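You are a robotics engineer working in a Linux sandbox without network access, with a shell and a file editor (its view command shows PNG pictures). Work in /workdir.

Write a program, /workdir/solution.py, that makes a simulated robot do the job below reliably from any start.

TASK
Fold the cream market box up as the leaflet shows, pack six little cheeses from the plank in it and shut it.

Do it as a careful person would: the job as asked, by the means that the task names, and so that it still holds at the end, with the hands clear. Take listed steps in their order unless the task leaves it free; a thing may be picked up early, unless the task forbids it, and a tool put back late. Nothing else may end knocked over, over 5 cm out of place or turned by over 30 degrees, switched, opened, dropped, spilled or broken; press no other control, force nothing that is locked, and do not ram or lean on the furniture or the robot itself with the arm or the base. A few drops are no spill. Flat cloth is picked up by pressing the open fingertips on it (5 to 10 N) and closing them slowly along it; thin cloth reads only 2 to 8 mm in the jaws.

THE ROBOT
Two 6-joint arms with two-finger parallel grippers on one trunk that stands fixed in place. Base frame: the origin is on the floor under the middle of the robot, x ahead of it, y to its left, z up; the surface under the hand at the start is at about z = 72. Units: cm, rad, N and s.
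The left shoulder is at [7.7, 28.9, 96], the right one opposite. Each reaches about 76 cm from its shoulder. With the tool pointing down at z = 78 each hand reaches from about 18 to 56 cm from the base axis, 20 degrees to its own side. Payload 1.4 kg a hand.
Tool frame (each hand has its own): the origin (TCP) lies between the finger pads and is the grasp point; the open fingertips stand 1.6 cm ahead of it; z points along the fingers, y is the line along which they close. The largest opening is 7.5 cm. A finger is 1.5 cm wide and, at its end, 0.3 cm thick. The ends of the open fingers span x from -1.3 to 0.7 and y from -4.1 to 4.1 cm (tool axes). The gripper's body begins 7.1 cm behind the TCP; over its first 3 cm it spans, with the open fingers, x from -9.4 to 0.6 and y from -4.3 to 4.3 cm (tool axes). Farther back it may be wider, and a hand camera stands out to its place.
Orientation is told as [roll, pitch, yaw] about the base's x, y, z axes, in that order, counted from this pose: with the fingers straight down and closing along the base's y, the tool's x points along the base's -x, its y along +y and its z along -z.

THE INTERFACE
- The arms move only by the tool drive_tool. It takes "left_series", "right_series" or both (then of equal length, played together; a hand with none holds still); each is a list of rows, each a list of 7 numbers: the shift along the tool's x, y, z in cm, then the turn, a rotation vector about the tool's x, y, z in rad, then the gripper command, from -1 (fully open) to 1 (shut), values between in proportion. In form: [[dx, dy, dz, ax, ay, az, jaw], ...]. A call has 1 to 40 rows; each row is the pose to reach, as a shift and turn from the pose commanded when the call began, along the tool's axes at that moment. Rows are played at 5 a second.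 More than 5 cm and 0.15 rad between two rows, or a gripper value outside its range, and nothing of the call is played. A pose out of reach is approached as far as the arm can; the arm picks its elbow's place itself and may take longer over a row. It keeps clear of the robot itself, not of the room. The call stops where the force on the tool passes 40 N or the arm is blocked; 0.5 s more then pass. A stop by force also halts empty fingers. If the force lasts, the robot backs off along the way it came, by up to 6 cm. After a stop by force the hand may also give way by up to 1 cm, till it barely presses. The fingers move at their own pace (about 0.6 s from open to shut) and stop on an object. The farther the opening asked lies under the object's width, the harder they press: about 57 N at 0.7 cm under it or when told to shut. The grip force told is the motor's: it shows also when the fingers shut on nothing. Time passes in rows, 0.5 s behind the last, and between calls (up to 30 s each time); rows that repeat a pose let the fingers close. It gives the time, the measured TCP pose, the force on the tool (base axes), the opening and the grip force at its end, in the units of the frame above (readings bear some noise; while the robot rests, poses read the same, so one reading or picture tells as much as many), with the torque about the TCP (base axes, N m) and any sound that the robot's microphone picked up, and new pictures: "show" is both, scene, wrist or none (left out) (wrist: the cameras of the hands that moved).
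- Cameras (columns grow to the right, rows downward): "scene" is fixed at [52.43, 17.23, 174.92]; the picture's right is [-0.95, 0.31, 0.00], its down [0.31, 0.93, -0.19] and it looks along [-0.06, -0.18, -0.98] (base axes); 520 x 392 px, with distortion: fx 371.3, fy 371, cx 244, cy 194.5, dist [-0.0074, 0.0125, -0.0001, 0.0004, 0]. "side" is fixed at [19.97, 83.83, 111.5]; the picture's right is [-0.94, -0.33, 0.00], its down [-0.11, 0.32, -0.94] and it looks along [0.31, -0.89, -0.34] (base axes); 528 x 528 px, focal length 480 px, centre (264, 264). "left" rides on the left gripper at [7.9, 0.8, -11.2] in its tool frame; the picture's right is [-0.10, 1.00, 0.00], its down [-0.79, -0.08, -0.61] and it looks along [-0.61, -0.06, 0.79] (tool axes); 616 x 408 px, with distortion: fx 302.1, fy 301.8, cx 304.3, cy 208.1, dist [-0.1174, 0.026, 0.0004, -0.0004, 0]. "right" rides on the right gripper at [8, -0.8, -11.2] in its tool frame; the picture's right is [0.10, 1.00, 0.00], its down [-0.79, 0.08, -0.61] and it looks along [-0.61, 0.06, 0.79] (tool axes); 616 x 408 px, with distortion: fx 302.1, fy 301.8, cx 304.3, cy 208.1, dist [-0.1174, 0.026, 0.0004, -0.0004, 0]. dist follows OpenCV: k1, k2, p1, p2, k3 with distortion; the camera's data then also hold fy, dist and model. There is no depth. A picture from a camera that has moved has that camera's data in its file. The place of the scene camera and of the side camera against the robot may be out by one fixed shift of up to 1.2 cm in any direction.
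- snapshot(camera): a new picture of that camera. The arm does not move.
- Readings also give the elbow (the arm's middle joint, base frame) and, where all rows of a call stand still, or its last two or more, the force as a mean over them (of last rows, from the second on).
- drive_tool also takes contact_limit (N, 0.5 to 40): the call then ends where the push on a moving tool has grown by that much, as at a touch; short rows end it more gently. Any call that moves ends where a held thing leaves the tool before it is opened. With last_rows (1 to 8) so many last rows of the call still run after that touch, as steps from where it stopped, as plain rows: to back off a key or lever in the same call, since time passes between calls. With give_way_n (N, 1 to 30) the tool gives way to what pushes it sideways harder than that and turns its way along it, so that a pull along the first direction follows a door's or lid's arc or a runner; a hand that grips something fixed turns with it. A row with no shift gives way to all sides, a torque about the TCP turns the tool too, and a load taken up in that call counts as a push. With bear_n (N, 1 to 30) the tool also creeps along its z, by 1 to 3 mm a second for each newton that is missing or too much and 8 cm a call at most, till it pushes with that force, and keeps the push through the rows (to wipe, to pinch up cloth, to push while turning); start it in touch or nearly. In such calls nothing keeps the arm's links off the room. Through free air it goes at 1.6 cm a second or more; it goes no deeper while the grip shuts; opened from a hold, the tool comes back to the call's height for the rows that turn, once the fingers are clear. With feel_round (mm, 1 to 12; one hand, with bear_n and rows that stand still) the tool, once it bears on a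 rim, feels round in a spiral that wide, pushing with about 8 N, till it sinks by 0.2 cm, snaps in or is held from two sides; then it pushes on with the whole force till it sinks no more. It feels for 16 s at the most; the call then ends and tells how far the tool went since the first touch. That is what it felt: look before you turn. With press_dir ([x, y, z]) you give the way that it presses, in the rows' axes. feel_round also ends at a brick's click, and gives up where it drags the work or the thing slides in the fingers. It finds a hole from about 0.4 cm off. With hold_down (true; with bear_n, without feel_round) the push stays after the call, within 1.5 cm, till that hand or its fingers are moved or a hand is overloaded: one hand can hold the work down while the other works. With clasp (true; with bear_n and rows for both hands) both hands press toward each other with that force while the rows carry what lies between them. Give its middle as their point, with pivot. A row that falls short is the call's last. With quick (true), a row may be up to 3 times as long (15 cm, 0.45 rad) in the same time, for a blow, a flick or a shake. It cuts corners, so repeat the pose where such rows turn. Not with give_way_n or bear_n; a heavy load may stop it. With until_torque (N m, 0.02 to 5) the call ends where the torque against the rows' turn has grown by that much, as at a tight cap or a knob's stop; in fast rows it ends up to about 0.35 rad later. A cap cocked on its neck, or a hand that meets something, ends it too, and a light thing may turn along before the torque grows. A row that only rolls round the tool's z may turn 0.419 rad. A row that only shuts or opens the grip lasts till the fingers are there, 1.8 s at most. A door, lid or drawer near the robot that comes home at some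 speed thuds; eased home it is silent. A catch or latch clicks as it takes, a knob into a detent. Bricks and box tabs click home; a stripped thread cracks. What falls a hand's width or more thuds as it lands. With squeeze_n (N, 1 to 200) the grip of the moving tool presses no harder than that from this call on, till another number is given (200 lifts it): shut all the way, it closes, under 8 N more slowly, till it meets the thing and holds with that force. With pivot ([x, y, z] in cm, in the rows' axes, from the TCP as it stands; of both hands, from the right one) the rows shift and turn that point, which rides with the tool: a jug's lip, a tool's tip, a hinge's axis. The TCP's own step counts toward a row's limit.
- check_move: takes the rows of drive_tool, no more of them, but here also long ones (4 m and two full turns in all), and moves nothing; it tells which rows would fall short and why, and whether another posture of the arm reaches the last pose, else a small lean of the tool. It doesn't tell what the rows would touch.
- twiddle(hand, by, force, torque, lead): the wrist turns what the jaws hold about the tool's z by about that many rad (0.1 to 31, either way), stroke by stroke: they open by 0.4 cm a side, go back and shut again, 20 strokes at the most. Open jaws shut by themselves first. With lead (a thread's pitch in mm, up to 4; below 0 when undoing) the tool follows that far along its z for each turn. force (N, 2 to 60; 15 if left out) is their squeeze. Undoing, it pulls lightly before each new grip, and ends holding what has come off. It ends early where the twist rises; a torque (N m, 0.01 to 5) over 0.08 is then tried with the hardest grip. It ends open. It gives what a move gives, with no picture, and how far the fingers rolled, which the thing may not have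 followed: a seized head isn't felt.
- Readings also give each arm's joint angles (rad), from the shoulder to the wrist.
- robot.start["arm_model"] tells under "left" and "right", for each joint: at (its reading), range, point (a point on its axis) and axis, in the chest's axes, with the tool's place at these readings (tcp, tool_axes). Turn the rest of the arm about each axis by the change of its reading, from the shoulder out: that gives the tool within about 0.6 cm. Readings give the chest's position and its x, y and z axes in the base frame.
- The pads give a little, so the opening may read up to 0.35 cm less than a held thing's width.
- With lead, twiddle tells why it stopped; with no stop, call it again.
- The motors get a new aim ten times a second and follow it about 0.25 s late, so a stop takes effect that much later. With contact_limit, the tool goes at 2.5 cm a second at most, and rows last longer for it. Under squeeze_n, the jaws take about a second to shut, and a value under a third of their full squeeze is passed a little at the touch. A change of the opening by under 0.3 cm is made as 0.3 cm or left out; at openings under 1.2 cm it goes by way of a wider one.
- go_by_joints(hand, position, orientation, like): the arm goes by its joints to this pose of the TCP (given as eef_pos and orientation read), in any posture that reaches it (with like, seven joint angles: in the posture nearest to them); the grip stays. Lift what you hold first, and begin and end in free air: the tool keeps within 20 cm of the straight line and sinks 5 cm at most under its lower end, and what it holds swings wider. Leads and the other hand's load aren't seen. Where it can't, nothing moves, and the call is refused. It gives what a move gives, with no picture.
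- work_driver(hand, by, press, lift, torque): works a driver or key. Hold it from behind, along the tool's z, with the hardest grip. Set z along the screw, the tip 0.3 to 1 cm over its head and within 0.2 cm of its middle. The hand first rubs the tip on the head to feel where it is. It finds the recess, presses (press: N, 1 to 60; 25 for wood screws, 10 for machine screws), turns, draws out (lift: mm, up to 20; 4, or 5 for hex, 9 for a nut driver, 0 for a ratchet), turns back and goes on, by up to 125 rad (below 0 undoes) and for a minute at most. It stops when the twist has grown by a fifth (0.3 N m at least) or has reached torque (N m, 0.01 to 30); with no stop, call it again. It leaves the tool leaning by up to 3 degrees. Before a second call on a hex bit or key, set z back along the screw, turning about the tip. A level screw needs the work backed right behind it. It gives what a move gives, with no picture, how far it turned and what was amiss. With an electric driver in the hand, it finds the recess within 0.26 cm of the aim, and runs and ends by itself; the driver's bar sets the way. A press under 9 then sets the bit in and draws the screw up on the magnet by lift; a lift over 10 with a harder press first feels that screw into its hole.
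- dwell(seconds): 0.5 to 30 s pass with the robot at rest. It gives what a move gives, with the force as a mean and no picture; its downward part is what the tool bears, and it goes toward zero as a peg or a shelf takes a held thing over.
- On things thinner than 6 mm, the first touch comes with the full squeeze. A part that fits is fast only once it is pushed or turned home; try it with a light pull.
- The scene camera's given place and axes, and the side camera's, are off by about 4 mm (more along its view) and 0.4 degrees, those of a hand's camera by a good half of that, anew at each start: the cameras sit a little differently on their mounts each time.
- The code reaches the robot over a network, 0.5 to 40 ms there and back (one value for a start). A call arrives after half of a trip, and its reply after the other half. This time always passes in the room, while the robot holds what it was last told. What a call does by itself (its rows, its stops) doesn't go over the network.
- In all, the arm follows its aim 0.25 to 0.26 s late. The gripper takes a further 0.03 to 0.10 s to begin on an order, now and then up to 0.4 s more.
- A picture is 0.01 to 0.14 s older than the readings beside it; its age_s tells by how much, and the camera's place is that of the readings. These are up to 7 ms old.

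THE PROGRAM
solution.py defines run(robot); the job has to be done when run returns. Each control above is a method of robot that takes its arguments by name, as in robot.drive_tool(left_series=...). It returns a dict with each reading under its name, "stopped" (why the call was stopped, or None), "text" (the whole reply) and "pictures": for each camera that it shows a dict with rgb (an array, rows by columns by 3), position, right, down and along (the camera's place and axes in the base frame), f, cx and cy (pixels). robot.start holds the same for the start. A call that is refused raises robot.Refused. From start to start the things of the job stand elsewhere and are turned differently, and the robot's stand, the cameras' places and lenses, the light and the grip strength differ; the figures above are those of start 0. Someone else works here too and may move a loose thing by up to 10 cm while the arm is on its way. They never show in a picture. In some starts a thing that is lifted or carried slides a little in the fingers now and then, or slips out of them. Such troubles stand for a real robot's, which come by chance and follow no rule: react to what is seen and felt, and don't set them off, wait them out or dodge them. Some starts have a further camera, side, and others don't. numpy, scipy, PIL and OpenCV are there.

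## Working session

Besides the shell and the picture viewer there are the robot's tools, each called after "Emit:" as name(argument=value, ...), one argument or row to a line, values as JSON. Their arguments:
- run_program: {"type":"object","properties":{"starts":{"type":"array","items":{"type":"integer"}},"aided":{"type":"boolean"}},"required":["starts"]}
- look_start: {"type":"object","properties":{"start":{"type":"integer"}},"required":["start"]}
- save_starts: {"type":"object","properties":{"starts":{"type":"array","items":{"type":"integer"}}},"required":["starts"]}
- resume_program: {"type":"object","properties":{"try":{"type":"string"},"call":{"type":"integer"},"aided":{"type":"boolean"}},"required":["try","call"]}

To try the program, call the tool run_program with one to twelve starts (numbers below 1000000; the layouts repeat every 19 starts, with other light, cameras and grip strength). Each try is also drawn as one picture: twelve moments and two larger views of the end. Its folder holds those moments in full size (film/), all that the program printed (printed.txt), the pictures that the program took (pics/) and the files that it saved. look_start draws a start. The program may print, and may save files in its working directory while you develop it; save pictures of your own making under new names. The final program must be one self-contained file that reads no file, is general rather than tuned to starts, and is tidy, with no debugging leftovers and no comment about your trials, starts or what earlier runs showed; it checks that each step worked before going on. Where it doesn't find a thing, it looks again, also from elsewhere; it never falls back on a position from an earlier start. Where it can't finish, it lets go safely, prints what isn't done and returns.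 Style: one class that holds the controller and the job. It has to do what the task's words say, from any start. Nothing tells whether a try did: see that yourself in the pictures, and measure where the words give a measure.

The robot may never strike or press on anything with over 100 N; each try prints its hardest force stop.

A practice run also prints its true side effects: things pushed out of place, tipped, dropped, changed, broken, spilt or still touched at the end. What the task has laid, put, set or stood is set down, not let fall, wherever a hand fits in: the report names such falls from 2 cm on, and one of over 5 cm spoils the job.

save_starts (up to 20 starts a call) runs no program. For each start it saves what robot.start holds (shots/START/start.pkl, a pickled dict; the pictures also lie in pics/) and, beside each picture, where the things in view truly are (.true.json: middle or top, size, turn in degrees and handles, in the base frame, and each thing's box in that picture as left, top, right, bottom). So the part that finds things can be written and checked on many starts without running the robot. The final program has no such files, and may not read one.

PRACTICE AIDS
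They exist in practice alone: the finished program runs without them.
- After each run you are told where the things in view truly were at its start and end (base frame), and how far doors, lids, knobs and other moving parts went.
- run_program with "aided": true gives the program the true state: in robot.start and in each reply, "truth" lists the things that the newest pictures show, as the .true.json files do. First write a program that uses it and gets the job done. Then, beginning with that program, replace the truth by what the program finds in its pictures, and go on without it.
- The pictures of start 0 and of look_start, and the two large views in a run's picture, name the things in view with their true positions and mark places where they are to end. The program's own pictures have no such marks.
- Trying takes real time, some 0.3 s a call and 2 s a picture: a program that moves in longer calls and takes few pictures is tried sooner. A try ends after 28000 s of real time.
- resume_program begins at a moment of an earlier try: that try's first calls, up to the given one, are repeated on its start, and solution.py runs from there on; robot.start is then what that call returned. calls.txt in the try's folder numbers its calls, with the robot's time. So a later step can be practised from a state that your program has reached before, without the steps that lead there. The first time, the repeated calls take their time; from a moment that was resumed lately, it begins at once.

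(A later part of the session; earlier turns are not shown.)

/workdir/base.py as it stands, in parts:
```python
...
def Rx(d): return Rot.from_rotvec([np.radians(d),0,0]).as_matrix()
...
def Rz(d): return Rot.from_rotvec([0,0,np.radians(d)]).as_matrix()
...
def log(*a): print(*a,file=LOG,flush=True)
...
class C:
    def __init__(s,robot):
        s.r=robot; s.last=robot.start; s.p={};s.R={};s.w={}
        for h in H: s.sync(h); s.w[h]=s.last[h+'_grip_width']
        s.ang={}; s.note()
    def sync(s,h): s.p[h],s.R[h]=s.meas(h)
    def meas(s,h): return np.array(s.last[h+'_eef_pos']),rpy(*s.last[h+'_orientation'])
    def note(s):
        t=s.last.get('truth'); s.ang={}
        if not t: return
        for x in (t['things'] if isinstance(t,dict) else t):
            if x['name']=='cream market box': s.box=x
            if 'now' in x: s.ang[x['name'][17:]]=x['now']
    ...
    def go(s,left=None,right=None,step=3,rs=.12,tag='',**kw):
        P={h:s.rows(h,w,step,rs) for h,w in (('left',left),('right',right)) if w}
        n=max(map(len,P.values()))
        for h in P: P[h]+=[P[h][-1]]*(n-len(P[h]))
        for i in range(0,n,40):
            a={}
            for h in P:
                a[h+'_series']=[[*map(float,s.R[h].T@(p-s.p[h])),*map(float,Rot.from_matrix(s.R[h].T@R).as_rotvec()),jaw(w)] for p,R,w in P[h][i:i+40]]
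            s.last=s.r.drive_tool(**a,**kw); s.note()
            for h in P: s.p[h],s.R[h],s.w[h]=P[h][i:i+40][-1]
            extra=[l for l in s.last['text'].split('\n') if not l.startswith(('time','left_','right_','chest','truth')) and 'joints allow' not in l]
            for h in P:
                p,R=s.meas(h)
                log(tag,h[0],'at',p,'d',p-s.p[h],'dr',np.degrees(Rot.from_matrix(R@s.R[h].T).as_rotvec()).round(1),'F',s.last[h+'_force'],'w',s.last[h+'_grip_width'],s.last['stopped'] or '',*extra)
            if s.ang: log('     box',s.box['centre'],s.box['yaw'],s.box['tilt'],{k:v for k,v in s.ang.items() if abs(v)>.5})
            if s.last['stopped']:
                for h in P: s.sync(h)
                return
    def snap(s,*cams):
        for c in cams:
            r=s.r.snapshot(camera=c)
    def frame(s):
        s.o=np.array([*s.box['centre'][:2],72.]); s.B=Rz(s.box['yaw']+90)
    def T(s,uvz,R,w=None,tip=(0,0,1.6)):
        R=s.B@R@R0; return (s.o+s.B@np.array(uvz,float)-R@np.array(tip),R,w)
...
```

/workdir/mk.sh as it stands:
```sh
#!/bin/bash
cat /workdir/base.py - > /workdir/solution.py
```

View /workdir/tmp/t.png

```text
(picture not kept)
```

```bash
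cd /workdir; ls; ls runs; python3 - <<'EOF'
from PIL import Image
import glob
R=sorted(glob.glob('/workdir/runs/*'))[-1]
fs=[R+'/pics/007_left.png',R+'/pics/008_left.png','/workdir/runs/004_start8/pics/007_left.png']
W=Image.new('RGB',(1600,500))
for k,f in enumerate(fs):
    im=Image.open(f).rotate(180)
    b=(190,205,270,275) if k<2 else (270,195,350,265)
    W.paste(im.crop(b).resize((400,350),Image.BICUBIC).point(lambda x:255*(x/255)**.6),(k*400,0))
im=Image.open('/workdir/runs/004_start8/pics/015_side.png').crop((430,290,510,390)).resize((400,500),Image.BICUBIC); W.paste(im,(1200,0))
W.save('/workdir/tmp/t.png')
EOF
```

```text
base.py
cam.py
kin.py
mk.sh
pics
runs
shots
solution.py
start0
tile.py
tmp
002_start0
003_start4
004_start8
005_start0
006_start0
```

View /workdir/tmp/t.png

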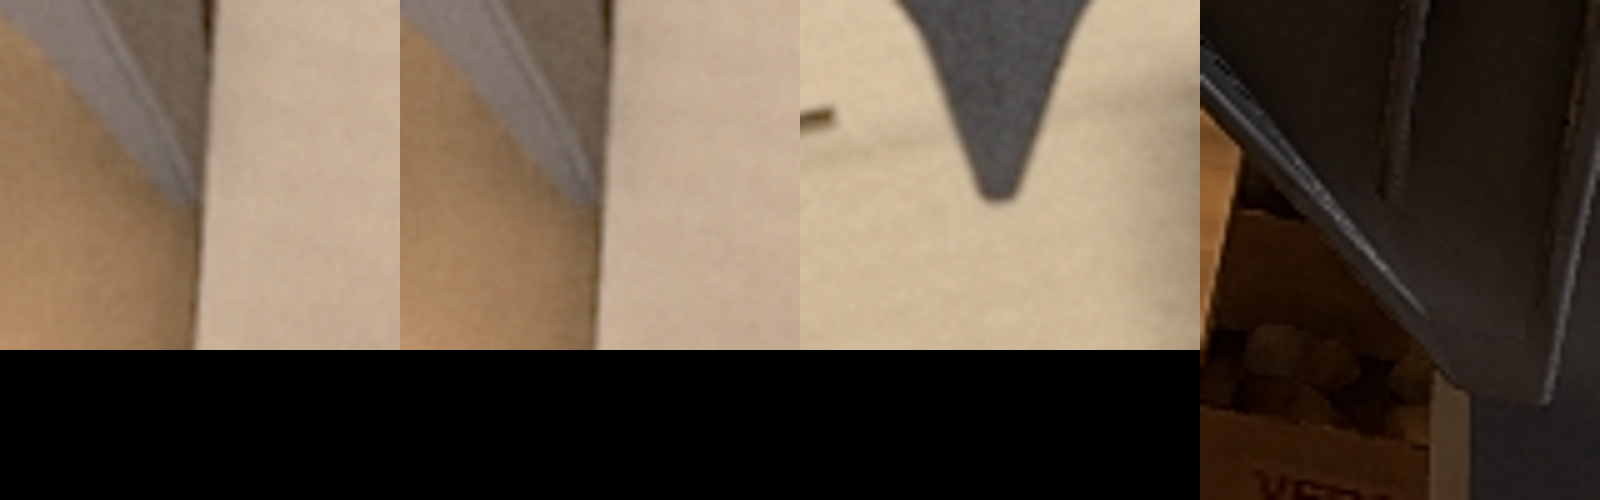

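```bash
cd /workdir; ./mk.sh <<'EOF'
def run(robot):
    c=C(robot); c.frame(); T=c.T
    tl=(0,3.75,1.6)
    c.go(left=[T((0,17,8),Rx(-30),7.5,tl)])
    c.go(right=[T((0,-4,8),Rx(25),0)])
    c.go(right=[T((0,-4,1),Rx(25),0)])
    c.go(right=[T((0,-4,-3),Rx(25),0)],step=.5)
    for tilt,push in ((10,12),(10,11),(45,12),(58,12),(20,10.5)):
        RL=Rx(-tilt); log('TILT',tilt,push)
        c.go(left=[T((0,16,3),RL,7.5,tl),T((0,15,1),RL,7.5,tl)])
        c.go(left=[T((0,15,-.5),RL,7.5,tl),T((0,push,-.5),RL,7.5,tl)],step=.5,show='wrist')
        for z in (.4,.7,1,1.3,1.6,2,2.5):
            c.go(left=[T((0,push,z),RL,7.5,tl)],step=.15,show='wrist')
        if c.ang.get('left side',0)>10: break
    c.go(left=[T((0,16,3),RL,7.5,tl)],step=1,show='wrist')
EOF
```

```text
(no output)
```

Emit:
run_program(
  starts=[0],
  aided=true,
)

```text
start 0: the program ran to its end; ended at 71 s after 50 calls; force stops 0; side effects: cheese box is still touched; picture: runs/007_start0/film.png
truly, at the start (base frame, cm): cream market box middle [41.6, 13.0, 72.1], turned -88.0 degrees; little cheese middle [45.0, -17.7, 74.2], turned 120.0 degrees; cream market box inside top [41.8, 13.0, 72.3], turned -88.0 degrees; little cheese middle [36.8, -17.7, 74.2], turned -5.0 degrees; little cheese middle [36.8, -9.3, 74.2], turned -59.0 degrees; little cheese middle [53.2, -17.7, 74.2], turned 66.0 degrees; little cheese middle [45.0, -9.3, 74.2], turned -162.0 degrees; little cheese middle [53.2, -9.3, 74.2], turned -56.0 degrees; plank middle [45.0, -13.5, 72.5], turned -90.0 degrees; cream market box front wall middle [32.0, 12.6, 72.1], turned to -0.0 degrees (shut 90.0, open 0.0); cream market box wall top middle [29.2, 12.5, 72.1], turned to 0.0 degrees (shut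 90.0, open 0.0); cream market box inner wall middle [26.5, 12.4, 72.1], turned to 0.0 degrees (shut 90.0, open 0.0); cream market box right front ear middle [32.4, 0.5, 72.1], turned to -0.0 degrees (shut 90.0, open 0.0); cream market box right side middle [42.1, 0.9, 72.1], turned to 0.0 degrees (shut 90.0, open 0.0); cream market box left front ear middle [31.4, 24.7, 72.1], turned to -0.0 degrees (shut 90.0, open 0.0); cream market box left side middle [41.2, 25.1, 72.1], turned to -0.0 degrees (shut 90.0, open 0.0)
truly, at the end (base frame, cm): cream market box middle [42.1, 13.2, 72.1], turned -87.0 degrees; little cheese middle [45.0, -17.7, 74.2], turned 120.0 degrees; cream market box inside top [42.2, 13.2, 72.3], turned -87.0 degrees; little cheese middle [36.8, -17.7, 74.2], turned -5.0 degrees; little cheese middle [36.8, -9.3, 74.2], turned -59.0 degrees; little cheese middle [53.2, -17.7, 74.2], turned 66.0 degrees; little cheese middle [45.0, -9.3, 74.2], turned -162.0 degrees; little cheese middle [53.2, -9.3, 74.2], turned -56.0 degrees; cream market box left side middle [41.5, 25.3, 72.1], turned to 0.0 degrees (shut 90.0, open 0.0); cream market box right side middle [42.7, 1.1, 72.2], turned to 0.3 degrees (shut 90.0, open 0.0); cream market box back wall middle [51.7, 13.7, 72.2], turned to 0.0 degrees (shut 90.0, open 0.0); cream market box left front ear middle [31.7, 24.8, 72.2], turned to 0.0 degrees (shut 90.0, open 0.0); cream market box right back ear middle [52.2, 1.6, 72.2], turned to 0.0 degrees (shut 90.0, open 0.0); cream market box left back ear middle [51.0, 25.8, 72.2], turned to 0.0 degrees (shut 90.0, open 0.0); cream market box front wall middle [32.4, 12.8, 72.2], turned to 0.0 degrees (shut 90.0, open 0.0); cream market box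 right front ear middle [32.9, 0.7, 72.2], turned to 0.0 degrees (shut 90.0, open 0.0)
truly, parts that move: cream market box front wall turns from 90 (shut) to 0 (open) degrees: -0 at the start, -0 to -0 on the way, 0 at the end; cream market box wall top turns from 90 (shut) to 0 (open) degrees: 0 at the start, 0 to 0 on the way, -0 at the end; cream market box inner wall turns from 90 (shut) to 0 (open) degrees: 0 at the start, 0 to 0 on the way, 0 at the end; cream market box right front ear turns from 90 (shut) to 0 (open) degrees: -0 at the start, -0 to -0 on the way, 0 at the end; cream market box right side turns from 90 (shut) to 0 (open) degrees: 0 at the start, 0 to 0.3 on the way, 0.3 at the end; cream market box left front ear turns from 90 (shut) to 0 (open) degrees: -0 at the start, -0 to -0 on the way, 0 at the end; cream market box left side turns from 90 (shut) to 0 (open) degrees: -0 at the start, -0 to 10.3 on the way, 0 at the end; cream market box left back ear turns from 90 (shut) to 0 (open) degrees: 0 at the start, 0 to 0 on the way, 0 at the end
```

```bash
cd /workdir; R=$(ls -d runs/* | tail -1); cat $R/log.txt | tail -n +7 | sed 's/ w 7.49//' | tr -s ' ' | sed -z 's/\n box \[[^]]*\]//g'
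```

```text
 r at [42.15 8.85 74.35] d [0.39 0.52 3.9 ] dr [2.4 0.4 0.2] F [-0.4, -3.5, 8.9] w 0.0  -88.0 0 {}
TILT 10 12
 l at [41.43 24.44 75.43] d [ 0.23 -0.14 0.2 ] dr [-0.5 -0.3 -0.1] F [0.3, 0.1, 1.2]  -88.0 0 {}
 l at [41.29 23.19 74.27] d [-0.01 1.61 0.54] dr [ 3.3 -0.3 -0.1] F [-1.4, 3.0, 2.6]  -88.0 0 {}
 l at [41.2 22.32 74.45] d [-0.1 0.74 -0.18] dr [ 1.5 -0.1 -0.1] F [0.8, 1.2, 1.3]  -88.0 0 {}
 l at [41.19 22.21 74.49] d [-0.11 0.63 -0.44] dr [ 1.1 -0.1 -0.1] F [0.5, 0.5, -0.7]  -88.0 0 {}
 l at [41.12 22.07 74.71] d [-0.18 0.49 -0.52] dr [ 1.1 0.2 -0.1] F [-0.4, 0.1, -0.3]  -88.0 0 {}
 l at [41.15 22.08 75.1 ] d [-0.15 0.5 -0.43] dr [ 1.1 0. -0.1] F [0.6, -0.2, 0.9]  -88.0 0 {}
 l at [41.14 22.04 75.3 ] d [-0.16 0.46 -0.53] dr [1.1 0.2 0. ] F [0.2, -0.3, -0.1]  -88.0 0 {}
 l at [41.16 22.04 75.75] d [-0.14 0.46 -0.48] dr [1.1 0. 0. ] F [0.8, -0.4, -0.5]  -88.0 0 {}
 l at [41.05 22.03 76.27] d [-0.25 0.45 -0.46] dr [1.1 0.3 0. ] F [-1.5, 0.4, -1.1]  -88.0 0 {}
TILT 10 11
 l at [41.41 24.92 75.53] d [0.21 0.34 0.3 ] dr [ 0.5 -0.5 0. ] F [0.8, 0.2, 0.6]  -88.0 0 {}
 l at [41.41 23.93 73.79] d [0.07 3.35 0.06] dr [ 6.5 -0.3 0.4] F [-1.8, 7.7, 3.3]  -88.0 0 {}
 l at [41.38 23.94 73.85] d [ 0.04 3.36 -0.78] dr [ 6.6 -0.4 0.4] F [0.8, 7.3, -1.4]  -88.0 0 {}
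 l at [41.38 23.95 74.02] d [ 0.04 3.37 -0.91] dr [ 6.6 -0.4 0.4] F [0.3, 6.5, -2.2]  -88.0 0 {'left side': 2.0}
 l at [41.35 23.93 74.32] d [ 0.01 3.35 -0.91] dr [ 6.6 -0.2 0.3] F [0.1, 7.2, -0.9]  -88.0 0 {'left side': 5.2}
 l at [41.37 23.91 74.49] d [ 0.03 3.33 -1.04] dr [ 6.6 -0.2 0.3] F [-0.6, 6.6, -2.2]  -88.0 0 {'left side': 7.3}
 l at [41.35 23.9 74.76] d [ 0.01 3.32 -1.07] dr [ 6.6 -0.2 0.3] F [0.8, 6.5, -2.5]  -88.0 0 {'left side': 10.3}
 l at [41.07 21.05 75.6 ] d [-0.27 0.47 -0.63] dr [ 1.3 0.3 -0.7] F [-0.9, -0.2, -1.4]  -88.0 0 {}
 l at [41.23 21.05 76.32] d [-0.11 0.47 -0.41] dr [ 1.1 0. -0.2] F [-1.1, -0.1, -1.1]  -88.0 0 {}
TILT 45 12
 l at [40.98 26.57 77.02] d [-0.15 0.1 0.24] dr [ 0.3 -0.2 0.1] F [-2.7, -0.6, 2.0]  -88.0 0 {}
 l at [41.85 25.89 75.8 ] d [0.62 2.42 0.52] dr [ 3.2 -0.9 1.7] F [0.4, 9.6, 7.2]  -88.0 0 {}
 l at [41.76 25.86 75.83] d [ 0.53 2.39 -0.35] dr [ 3.7 -0.7 1.5] F [1.2, 7.7, 3.5]  -88.0 0 {}
 l at [41.73 25.83 75.85] d [ 0.5 2.36 -0.63] dr [ 4. -0.6 1.4] F [0.9, 7.0, 1.2]  -88.0 0 {}
 l at [41.54 25.81 75.84] d [ 0.31 2.34 -0.94] dr [ 4.4 -0.4 1.1] F [0.6, 6.4, 0.3]  -88.0 0 {}
 l at [41.59 25.75 75.99] d [ 0.36 2.28 -1.09] dr [ 4.5 -0.6 1.1] F [0.7, 7.2, -0.5]  -88.0 0 {}
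 l at [41.6 25.74 76.1 ] d [ 0.37 2.27 -1.28] dr [ 4.8 -0.7 0.7] F [0.5, 4.7, -1.2]  -88.0 0 {'left side': 0.9}
 l at [41.21 24.11 77.17] d [-0.02 0.64 -0.61] dr [ 1.4 -0.2 -0.2] F [0.6, 0.6, -0.6]  -88.0 0 {'left side': 0.9}
 l at [41.13 23.87 77.7 ] d [-0.1 0.4 -0.58] dr [ 1.1 -0.1 -0.2] F [-0.7, 0.7, -1.7]  -88.0 0 {'left side': 0.9}
TILT 58 12
 l at [41.18 27.46 77.27] d [0.08 0.1 0.24] dr [ 0.2 -0.2 0. ] F [-0.3, 0.2, 0.7]  -88.0 0 {'left side': 0.9}
 l at [42.01 26.57 76.19] d [0.81 2.21 0.66] dr [ 1.8 -0.8 2.1] F [0.2, 8.2, 5.9]  -87.0 0 {}
 l at [41.8 26.47 76.22] d [ 0.6 2.11 -0.21] dr [ 2.8 -1.2 1.6] F [-1.8, 8.2, 3.1]  -87.0 0 {}
 l at [41.76 26.48 76.24] d [ 0.56 2.12 -0.49] dr [ 3.1 -1.2 1.4] F [0.3, 8.2, 1.9]  -87.0 0 {}
 l at [41.69 26.45 76.23] d [ 0.49 2.09 -0.8 ] dr [ 3.1 -1.2 1.2] F [1.2, 7.9, 2.0]  -87.0 0 {}
 l at [41.6 26.46 76.28] d [ 0.4 2.1 -1.05] dr [ 3.3 -1.5 0.9] F [0.5, 6.5, -0.1]  -87.0 0 {}
 l at [41.62 26.41 76.32] d [ 0.42 2.05 -1.31] dr [ 4. -1.6 0.5] F [-0.6, 7.8, -0.9]  -87.0 0 {'left side': 1.5}
 l at [41.57 26.32 76.58] d [ 0.37 1.96 -1.45] dr [ 4.3 -1.9 0.1] F [1.0, 5.2, -0.5]  -87.0 0 {'left side': 4.2}
 l at [41.49 26.29 76.82] d [ 0.29 1.93 -1.71] dr [ 4.7 -2. -0.3] F [-0.8, 2.7, -2.4]  -87.0 0 {'left side': 7.1}
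TILT 20 10.5
 l at [41.38 24.98 76.11] d [ 0.2 -0.04 0.32] dr [-0.4 -0.2 0.1] F [-0.4, 0.5, 0.6]  -87.0 0 {}
 l at [41.44 23.99 74.38] d [0.1 3.47 0.09] dr [ 7. -0.1 0.8] F [-1.1, 7.4, 6.0]  -87.0 0 {}
 l at [41.45 24.04 74.48] d [ 0.11 3.52 -0.71] dr [ 7.1 -0.1 0.8] F [0.8, 7.5, -2.3]  -87.0 0 {}
 l at [41.44 24.02 74.46] d [ 0.1 3.5 -1.03] dr [ 7.2 -0.1 0.7] F [0.5, 6.8, -1.7]  -87.0 0 {}
 l at [41.44 24. 74.63] d [ 0.1 3.48 -1.16] dr [ 7.2 -0.1 0.7] F [1.1, 7.4, -1.6]  -87.0 0 {'left side': 2.2}
 l at [41.44 24.01 74.8 ] d [ 0.1 3.49 -1.29] dr [ 7.2 -0.2 0.7] F [0.3, 6.6, -1.3]  -87.0 0 {'left side': 4.5}
 l at [41.44 23.98 75.07] d [ 0.1 3.46 -1.32] dr [ 7.2 -0.2 0.7] F [2.0, 6.5, -1.5]  -87.0 0 {'left side': 7.1}
 l at [41.24 21.06 76.29] d [-0.1 0.54 -0.5 ] dr [ 1.3 -0.2 -0.7] F [0.3, -0.5, 0.2]  -87.0 0 {}
 l at [41.19 20.96 76.7 ] d [-0.15 0.44 -0.59] dr [ 1. 0.1 -0.4] F [0.4, 0.4, -0.5]  -87.0 0 {}
 l at [40.85 26.07 77.37] d [-0.3 0.05 -0.42] dr [0.6 0.5 0.1] F [-0.2, 0.1, -0.6]  -87.0 0 {}
```

```bash
cd /workdir; python3 - <<'EOF'
s=open('base.py').read()
a=s.index("            for h in P:\n                p,R=s.meas(h)"); b=s.index("            if s.last['stopped']:")
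s=s[:a]+'''            f=lambda v:'('+' '.join('%.1f'%x for x in v)+')'
            t=''
            for h in P:
                p,R=s.meas(h); tip=np.array(s.tip[h])
                t+=' %s%s d%s F%s'%(h[0],f(s.B.T@(p+R@tip-s.o)),f(s.B.T@(p+R@tip-s.p[h]-s.R[h]@tip)),f(s.B.T@np.array(s.last[h+'_force'])))
                if 0<s.w[h]<7.4 or s.w[h]==0 and s.last[h+'_grip_width']>.02: t+=' w%.2f'%s.last[h+'_grip_width']
            if s.ang:
                b=s.B.T@(np.array(s.box['centre'])-s.o)
                t+=' B%s%d/%d '%(f(b[:2]),s.box['yaw']+90,s.box['tilt'])+' '.join('%s=%.0f'%(''.join(x[0] for x in k.split()).upper(),v) for k,v in s.ang.items() if abs(v)>.9)
            log(tag+t,s.last['stopped'] or '',*extra)
'''+s[b:]
s=s.replace("s.ang={}; s.note()","s.ang={}; s.note(); s.tip={h:(0,0,1.6) for h in H}")
open('base.py','w').write(s)
EOF
./mk.sh <<'EOF'
def run(robot):
    c=C(robot); c.frame(); T=c.T
    tl=c.tip['left']=(0,3.75,1.6)
    c.go(left=[T((0,17,8),Rx(-30),7.5,tl)])
    c.go(right=[T((0,-4,8),Rx(25),0)])
    c.go(right=[T((0,-4,1),Rx(25),0)])
    c.go(right=[T((0,-4,-5),Rx(25),0)],step=.5)
    for tilt,push in ((58,10.5),(3,8.5)):
        RL=Rx(-tilt); log('TILT',tilt,push)
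        c.go(left=[T((0,17,4),RL,7.5,tl),T((0,15.5,1),RL,7.5,tl)])
        c.go(left=[T((0,15.5,-.8),RL,7.5,tl),T((0,push,-.8),RL,7.5,tl)],step=.5,show='wrist')
        for z in (1,1.6,2.2,2.8,3.3,3.8,4.2):
            c.go(left=[T((0,push,z),RL,7.5,tl)],step=.2,show='wrist')
        if c.ang.get('left side',0)>10: break
    if c.ang.get('left side',0)>10:
        for v,z in ((8,4),(16,4),(16,3.5),(6,3),(16,3),(4,2),(16,3)):
            c.go(left=[T((0,v,z),RL,7.5,tl)],step=.7,show='wrist')
EOF
```

```text
(no output)
```

Emit:
run_program(
  starts=[0],
  aided=true,
)

```text
start 0: the program ran to its end; ended at 39 s after 22 calls; force stops 0; side effects: cheese box is still touched; picture: runs/008_start0/film.png
truly, at the start (base frame, cm): cream market box middle [41.6, 13.0, 72.1], turned -88.0 degrees; little cheese middle [45.0, -17.7, 74.2], turned 120.0 degrees; cream market box inside top [41.8, 13.0, 72.3], turned -88.0 degrees; little cheese middle [36.8, -17.7, 74.2], turned -5.0 degrees; little cheese middle [36.8, -9.3, 74.2], turned -59.0 degrees; little cheese middle [53.2, -17.7, 74.2], turned 66.0 degrees; little cheese middle [45.0, -9.3, 74.2], turned -162.0 degrees; little cheese middle [53.2, -9.3, 74.2], turned -56.0 degrees; plank middle [45.0, -13.5, 72.5], turned -90.0 degrees; cream market box front wall middle [32.0, 12.6, 72.1], turned to -0.0 degrees (shut 90.0, open 0.0); cream market box wall top middle [29.2, 12.5, 72.1], turned to 0.0 degrees (shut 90.0, open 0.0); cream market box inner wall middle [26.5, 12.4, 72.1], turned to 0.0 degrees (shut 90.0, open 0.0); cream market box right front ear middle [32.4, 0.5, 72.1], turned to -0.0 degrees (shut 90.0, open 0.0); cream market box right side middle [42.1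, 0.9, 72.1], turned to 0.0 degrees (shut 90.0, open 0.0); cream market box left front ear middle [31.4, 24.7, 72.1], turned to -0.0 degrees (shut 90.0, open 0.0); cream market box left side middle [41.2, 25.1, 72.1], turned to -0.0 degrees (shut 90.0, open 0.0)
truly, at the end (base frame, cm): cream market box middle [42.7, 13.3, 72.1], turned -87.0 degrees; little cheese middle [45.0, -17.7, 74.2], turned 120.0 degrees; cream market box inside top [42.9, 13.3, 72.3], turned -87.0 degrees; little cheese middle [36.8, -17.7, 74.2], turned -5.0 degrees; little cheese middle [36.8, -9.3, 74.2], turned -59.0 degrees; little cheese middle [53.2, -17.7, 74.2], turned 66.0 degrees; little cheese middle [45.0, -9.3, 74.2], turned -162.0 degrees; little cheese middle [53.2, -9.3, 74.2], turned -56.0 degrees; cream market box right side middle [43.4, 1.2, 72.2], turned to 0.0 degrees (shut 90.0, open 0.0); cream market box left side middle [42.0, 25.4, 72.2], turned to 0.4 degrees (shut 90.0, open 0.0); cream market box back wall middle [52.3, 13.9, 72.1], turned to 0.0 degrees (shut 90.0, open 0.0); cream market box right back ear middle [52.9, 1.8, 72.2], turned to 0.0 degrees (shut 90.0, open 0.0); cream market box front wall middle [33.1, 12.8, 72.2], turned to 0.0 degrees (shut 90.0, open 0.0); cream market box left front ear middle [32.3, 24.9, 72.2], turned to 0.0 degrees (shut 90.0, open 0.0); cream market box right front ear middle [33.7, 0.7, 72.2], turned to 0.0 degrees (shut 90.0, open 0.0); cream market box wall top middle [30.3, 12.6, 72.2], turned to -0.0 degrees (shut 90.0, open 0.0)
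truly, parts that move: cream market box front wall turns from 90 (shut) to 0 (open) degrees: -0 at the start, -0 to -0 on the way, 0 at the end; cream market box wall top turns from 90 (shut) to 0 (open) degrees: 0 at the start, 0 to 0 on the way, -0 at the end; cream market box inner wall turns from 90 (shut) to 0 (open) degrees: 0 at the start, 0 to 0 on the way, 0 at the end; cream market box right front ear turns from 90 (shut) to 0 (open) degrees: -0 at the start, -0 to -0 on the way, 0 at the end; cream market box right side turns from 90 (shut) to 0 (open) degrees: 0 at the start, 0 to 0 on the way, 0 at the end; cream market box left front ear turns from 90 (shut) to 0 (open) degrees: -0 at the start, -0 to -0 on the way, 0 at the end; cream market box left side turns from 90 (shut) to 0 (open) degrees: -0 at the start, -0 to 13.8 on the way, 0.4 at the end; cream market box left back ear turns from 90 (shut) to 0 (open) degrees: 0 at the start, 0 to 0 on the way, 0 at the end
```

```bash
cd /workdir; R=$(ls -d runs/* | tail -1); cat $R/log.txt | tail -n +4
```

```text
 r(0.8 -2.8 0.8) d(0.8 1.2 5.8) F(-0.3 -4.1 16.2) B(0.6 1.1)3/0  
TILT 58 10.5
 l(0.1 15.7 1.2) d(0.1 0.2 0.2) F(0.3 0.8 0.1) B(0.6 1.2)3/0  
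 l(2.1 14.2 0.1) d(2.1 3.7 0.9) F(-0.6 12.3 9.0) B(1.1 0.2)3/0  
 l(1.4 14.2 0.3) d(1.4 3.7 -0.7) F(0.9 11.9 3.2) B(1.1 0.2)3/0  
 l(1.1 14.2 0.3) d(1.1 3.7 -1.3) F(-0.0 10.9 2.3) B(1.1 0.2)3/0  
 l(1.1 14.2 0.5) d(1.1 3.7 -1.7) F(0.6 9.3 -0.5) B(1.1 0.2)3/0 LS=1 
 l(1.1 14.1 1.0) d(1.1 3.6 -1.8) F(1.5 9.2 0.2) B(1.1 0.2)3/0 LS=6 
 l(1.1 14.1 1.3) d(1.1 3.6 -2.0) F(1.8 9.1 -1.4) B(1.1 0.2)3/0 LS=10 
 l(1.1 14.0 1.6) d(1.1 3.5 -2.2) F(1.4 8.3 -2.2) B(1.1 0.2)3/0 LS=14 
 l(0.3 11.0 3.4) d(0.3 0.5 -0.8) F(1.3 -0.2 0.3) B(1.1 0.2)3/0  
TILT 3 8.5
 l(0.0 15.5 1.2) d(0.0 -0.0 0.2) F(-1.5 0.3 0.3) B(1.1 0.2)3/0  
 l(0.0 9.1 0.2) d(0.0 0.6 1.0) F(-0.4 1.0 1.8) B(1.1 0.3)3/0  
 l(-0.1 8.9 0.5) d(-0.1 0.4 -0.5) F(-0.1 0.5 -0.3) B(1.1 0.3)3/0  
 l(-0.1 9.0 1.2) d(-0.1 0.5 -0.4) F(-1.7 -0.1 0.5) B(1.1 0.3)3/0  
 l(-0.1 8.8 1.8) d(-0.1 0.3 -0.4) F(0.2 -0.3 -0.7) B(1.1 0.3)3/0  
 l(-0.1 8.8 2.4) d(-0.1 0.3 -0.4) F(0.5 0.3 0.4) B(1.1 0.3)3/0  
 l(-0.2 8.8 2.9) d(-0.2 0.3 -0.4) F(-1.8 0.6 -1.0) B(1.1 0.3)3/0  
 l(-0.2 8.9 3.3) d(-0.2 0.4 -0.5) F(-0.3 0.7 -0.6) B(1.1 0.3)3/0  
 l(-0.1 8.8 3.8) d(-0.1 0.3 -0.4) F(-0.6 0.2 -1.0) B(1.1 0.3)3/0  
```

```bash
cd /workdir; ./mk.sh <<'EOF'
def run(robot):
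    c=C(robot); c.frame(); T=c.T
    tl=c.tip['left']=(0,3.75,1.6)
    c.go(left=[T((-10,17,8),Rx(-30),7.5,tl)])
    c.go(right=[T((0,-4,8),Rx(25),0)])
    c.go(right=[T((0,-4,1),Rx(25),0)])
    c.go(right=[T((-.5,-5.5,-3.5),Rx(25),0)],step=.5); c.frame()
    RL=Rz(70)@Rx(-25)
    c.go(left=[T((-15,12,4),RL,7.5,tl),T((-14,12,1),RL,7.5,tl)])
    c.go(left=[T((-14,12,-.6),RL,7.5,tl),T((-10,11.7,-.6),RL,7.5,tl)],step=.5,show='both')
    for a in (8,16,24,32,40,50,60,70,80,90,100,110):
        r=3.2; t=np.radians(a)
        c.go(left=[T((-6.8-r*np.cos(t),11.7,5.8*np.sin(t)+.5-1.0*np.sin(t)**2),RL,7.5,tl)],step=.3,show='wrist')
        if a>30 and c.ang.get('left front ear',0)<a-30: break
    c.go(left=[T((-14,12,9),RL,7.5,tl)],show='both')
    c.snap('side')
EOF
```

```text
(no output)
```

Emit:
run_program(
  starts=[0],
  aided=true,
)

```text
start 0: the program ran to its end; ended at 22 s after 12 calls; force stops 1, the hardest at 42 N; side effects: none; picture: runs/009_start0/film.png
truly, at the start (base frame, cm): cream market box middle [41.6, 13.0, 72.1], turned -88.0 degrees; little cheese middle [45.0, -17.7, 74.2], turned 120.0 degrees; cream market box inside top [41.8, 13.0, 72.3], turned -88.0 degrees; little cheese middle [36.8, -17.7, 74.2], turned -5.0 degrees; little cheese middle [36.8, -9.3, 74.2], turned -59.0 degrees; little cheese middle [53.2, -17.7, 74.2], turned 66.0 degrees; little cheese middle [45.0, -9.3, 74.2], turned -162.0 degrees; little cheese middle [53.2, -9.3, 74.2], turned -56.0 degrees; plank middle [45.0, -13.5, 72.5], turned -90.0 degrees; cream market box front wall middle [32.0, 12.6, 72.1], turned to -0.0 degrees (shut 90.0, open 0.0); cream market box wall top middle [29.2, 12.5, 72.1], turned to 0.0 degrees (shut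 90.0, open 0.0); cream market box inner wall middle [26.5, 12.4, 72.1], turned to 0.0 degrees (shut 90.0, open 0.0); cream market box right front ear middle [32.4, 0.5, 72.1], turned to -0.0 degrees (shut 90.0, open 0.0); cream market box right side middle [42.1, 0.9, 72.1], turned to 0.0 degrees (shut 90.0, open 0.0); cream market box left front ear middle [31.4, 24.7, 72.1], turned to -0.0 degrees (shut 90.0, open 0.0); cream market box left side middle [41.2, 25.1, 72.1], turned to -0.0 degrees (shut 90.0, open 0.0)
truly, at the end (base frame, cm): cream market box middle [41.6, 13.0, 72.2], turned -88.0 degrees; little cheese middle [45.0, -17.7, 74.2], turned 120.0 degrees; cream market box inside top [41.8, 13.0, 72.3], turned -88.0 degrees; little cheese middle [36.8, -17.7, 74.2], turned -5.0 degrees; little cheese middle [36.8, -9.3, 74.2], turned -59.0 degrees; little cheese middle [53.2, -17.7, 74.2], turned 66.0 degrees; little cheese middle [45.0, -9.3, 74.2], turned -162.0 degrees; little cheese middle [53.2, -9.3, 74.2], turned -56.0 degrees; cream market box right side middle [42.1, 0.9, 72.2], turned to 0.0 degrees (shut 90.0, open 0.0); cream market box back wall middle [51.3, 13.4, 72.2], turned to -0.0 degrees (shut 90.0, open 0.0); cream market box right back ear middle [51.7, 1.3, 72.2], turned to 0.0 degrees (shut 90.0, open 0.0); cream market box front wall middle [32.0, 12.7, 72.2], turned to 0.0 degrees (shut 90.0, open 0.0); cream market box left front ear middle [31.4, 24.8, 72.2], turned to 0.0 degrees (shut 90.0, open 0.0); cream market box right front ear middle [32.4, 0.6, 72.2], turned to 0.0 degrees (shut 90.0, open 0.0); cream market box wall top middle [29.2, 12.6, 72.2], turned to -0.0 degrees (shut 90.0, open 0.0); cream market box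 left side middle [41.2, 25.1, 72.2], turned to 0.0 degrees (shut 90.0, open 0.0)
truly, parts that move: cream market box front wall turns from 90 (shut) to 0 (open) degrees: -0 at the start, -0 to -0 on the way, 0 at the end; cream market box wall top turns from 90 (shut) to 0 (open) degrees: 0 at the start, 0 to 0 on the way, -0 at the end; cream market box inner wall turns from 90 (shut) to 0 (open) degrees: 0 at the start, 0 to 0 on the way, -0 at the end; cream market box right front ear turns from 90 (shut) to 0 (open) degrees: -0 at the start, -0 to -0 on the way, 0 at the end; cream market box right side turns from 90 (shut) to 0 (open) degrees: 0 at the start, 0 to 0 on the way, 0 at the end; cream market box left front ear turns from 90 (shut) to 0 (open) degrees: -0 at the start, -0 to -0 on the way, 0 at the end; cream market box left side turns from 90 (shut) to 0 (open) degrees: -0 at the start, -0 to -0 on the way, 0 at the end; cream market box left back ear turns from 90 (shut) to 0 (open) degrees: 0 at the start, 0 to 0 on the way, 0 at the end
```

```bash
cd /workdir; R=$(ls -d runs/* | tail -1); cat $R/log.txt | tail -n +4
```

```text
 r(0.1 -4.0 0.9) d(0.6 1.5 4.4) F(0.1 -4.2 13.7) B(0.0 0.0)2/0  
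 l(-14.3 11.9 1.1) d(-0.3 -0.1 0.1) F(-0.8 0.7 0.3) B(0.0 0.0)2/0  
 l(-14.4 11.8 -0.1) d(-4.4 0.1 0.5) F(-0.1 0.9 4.3) B(0.0 0.0)2/0  stopped in row 10 (left hand): the force on the tool passed its limit at 42 N (the readings are from after the stop); the commanded pose is now the measured one stops so far: 1, the hardest at 42 N stopped in row 10 (left hand): the force on the tool passed its limit at 42 N (the readings are from after the stop); the commanded pose is now the measured one
 l(-9.9 11.8 1.1) d(0.1 0.1 -0.2) F(0.7 0.7 0.7) B(0.0 0.0)2/0   stops so far: 1, the hardest at 42 N
 l(-9.9 11.8 1.7) d(0.0 0.1 -0.4) F(-0.5 0.3 -0.3) B(0.0 0.0)2/0   stops so far: 1, the hardest at 42 N
 l(-9.8 11.8 2.4) d(-0.1 0.1 -0.3) F(-0.6 0.2 0.3) B(0.0 0.0)2/0   stops so far: 1, the hardest at 42 N
 l(-9.5 11.8 3.1) d(-0.0 0.1 -0.2) F(-1.4 0.2 -1.2) B(0.0 0.0)2/0   stops so far: 1, the hardest at 42 N
 l(-13.7 11.9 8.8) d(0.3 -0.1 -0.2) F(1.6 0.5 -0.3) B(0.0 0.0)2/0   stops so far: 1, the hardest at 42 N
```

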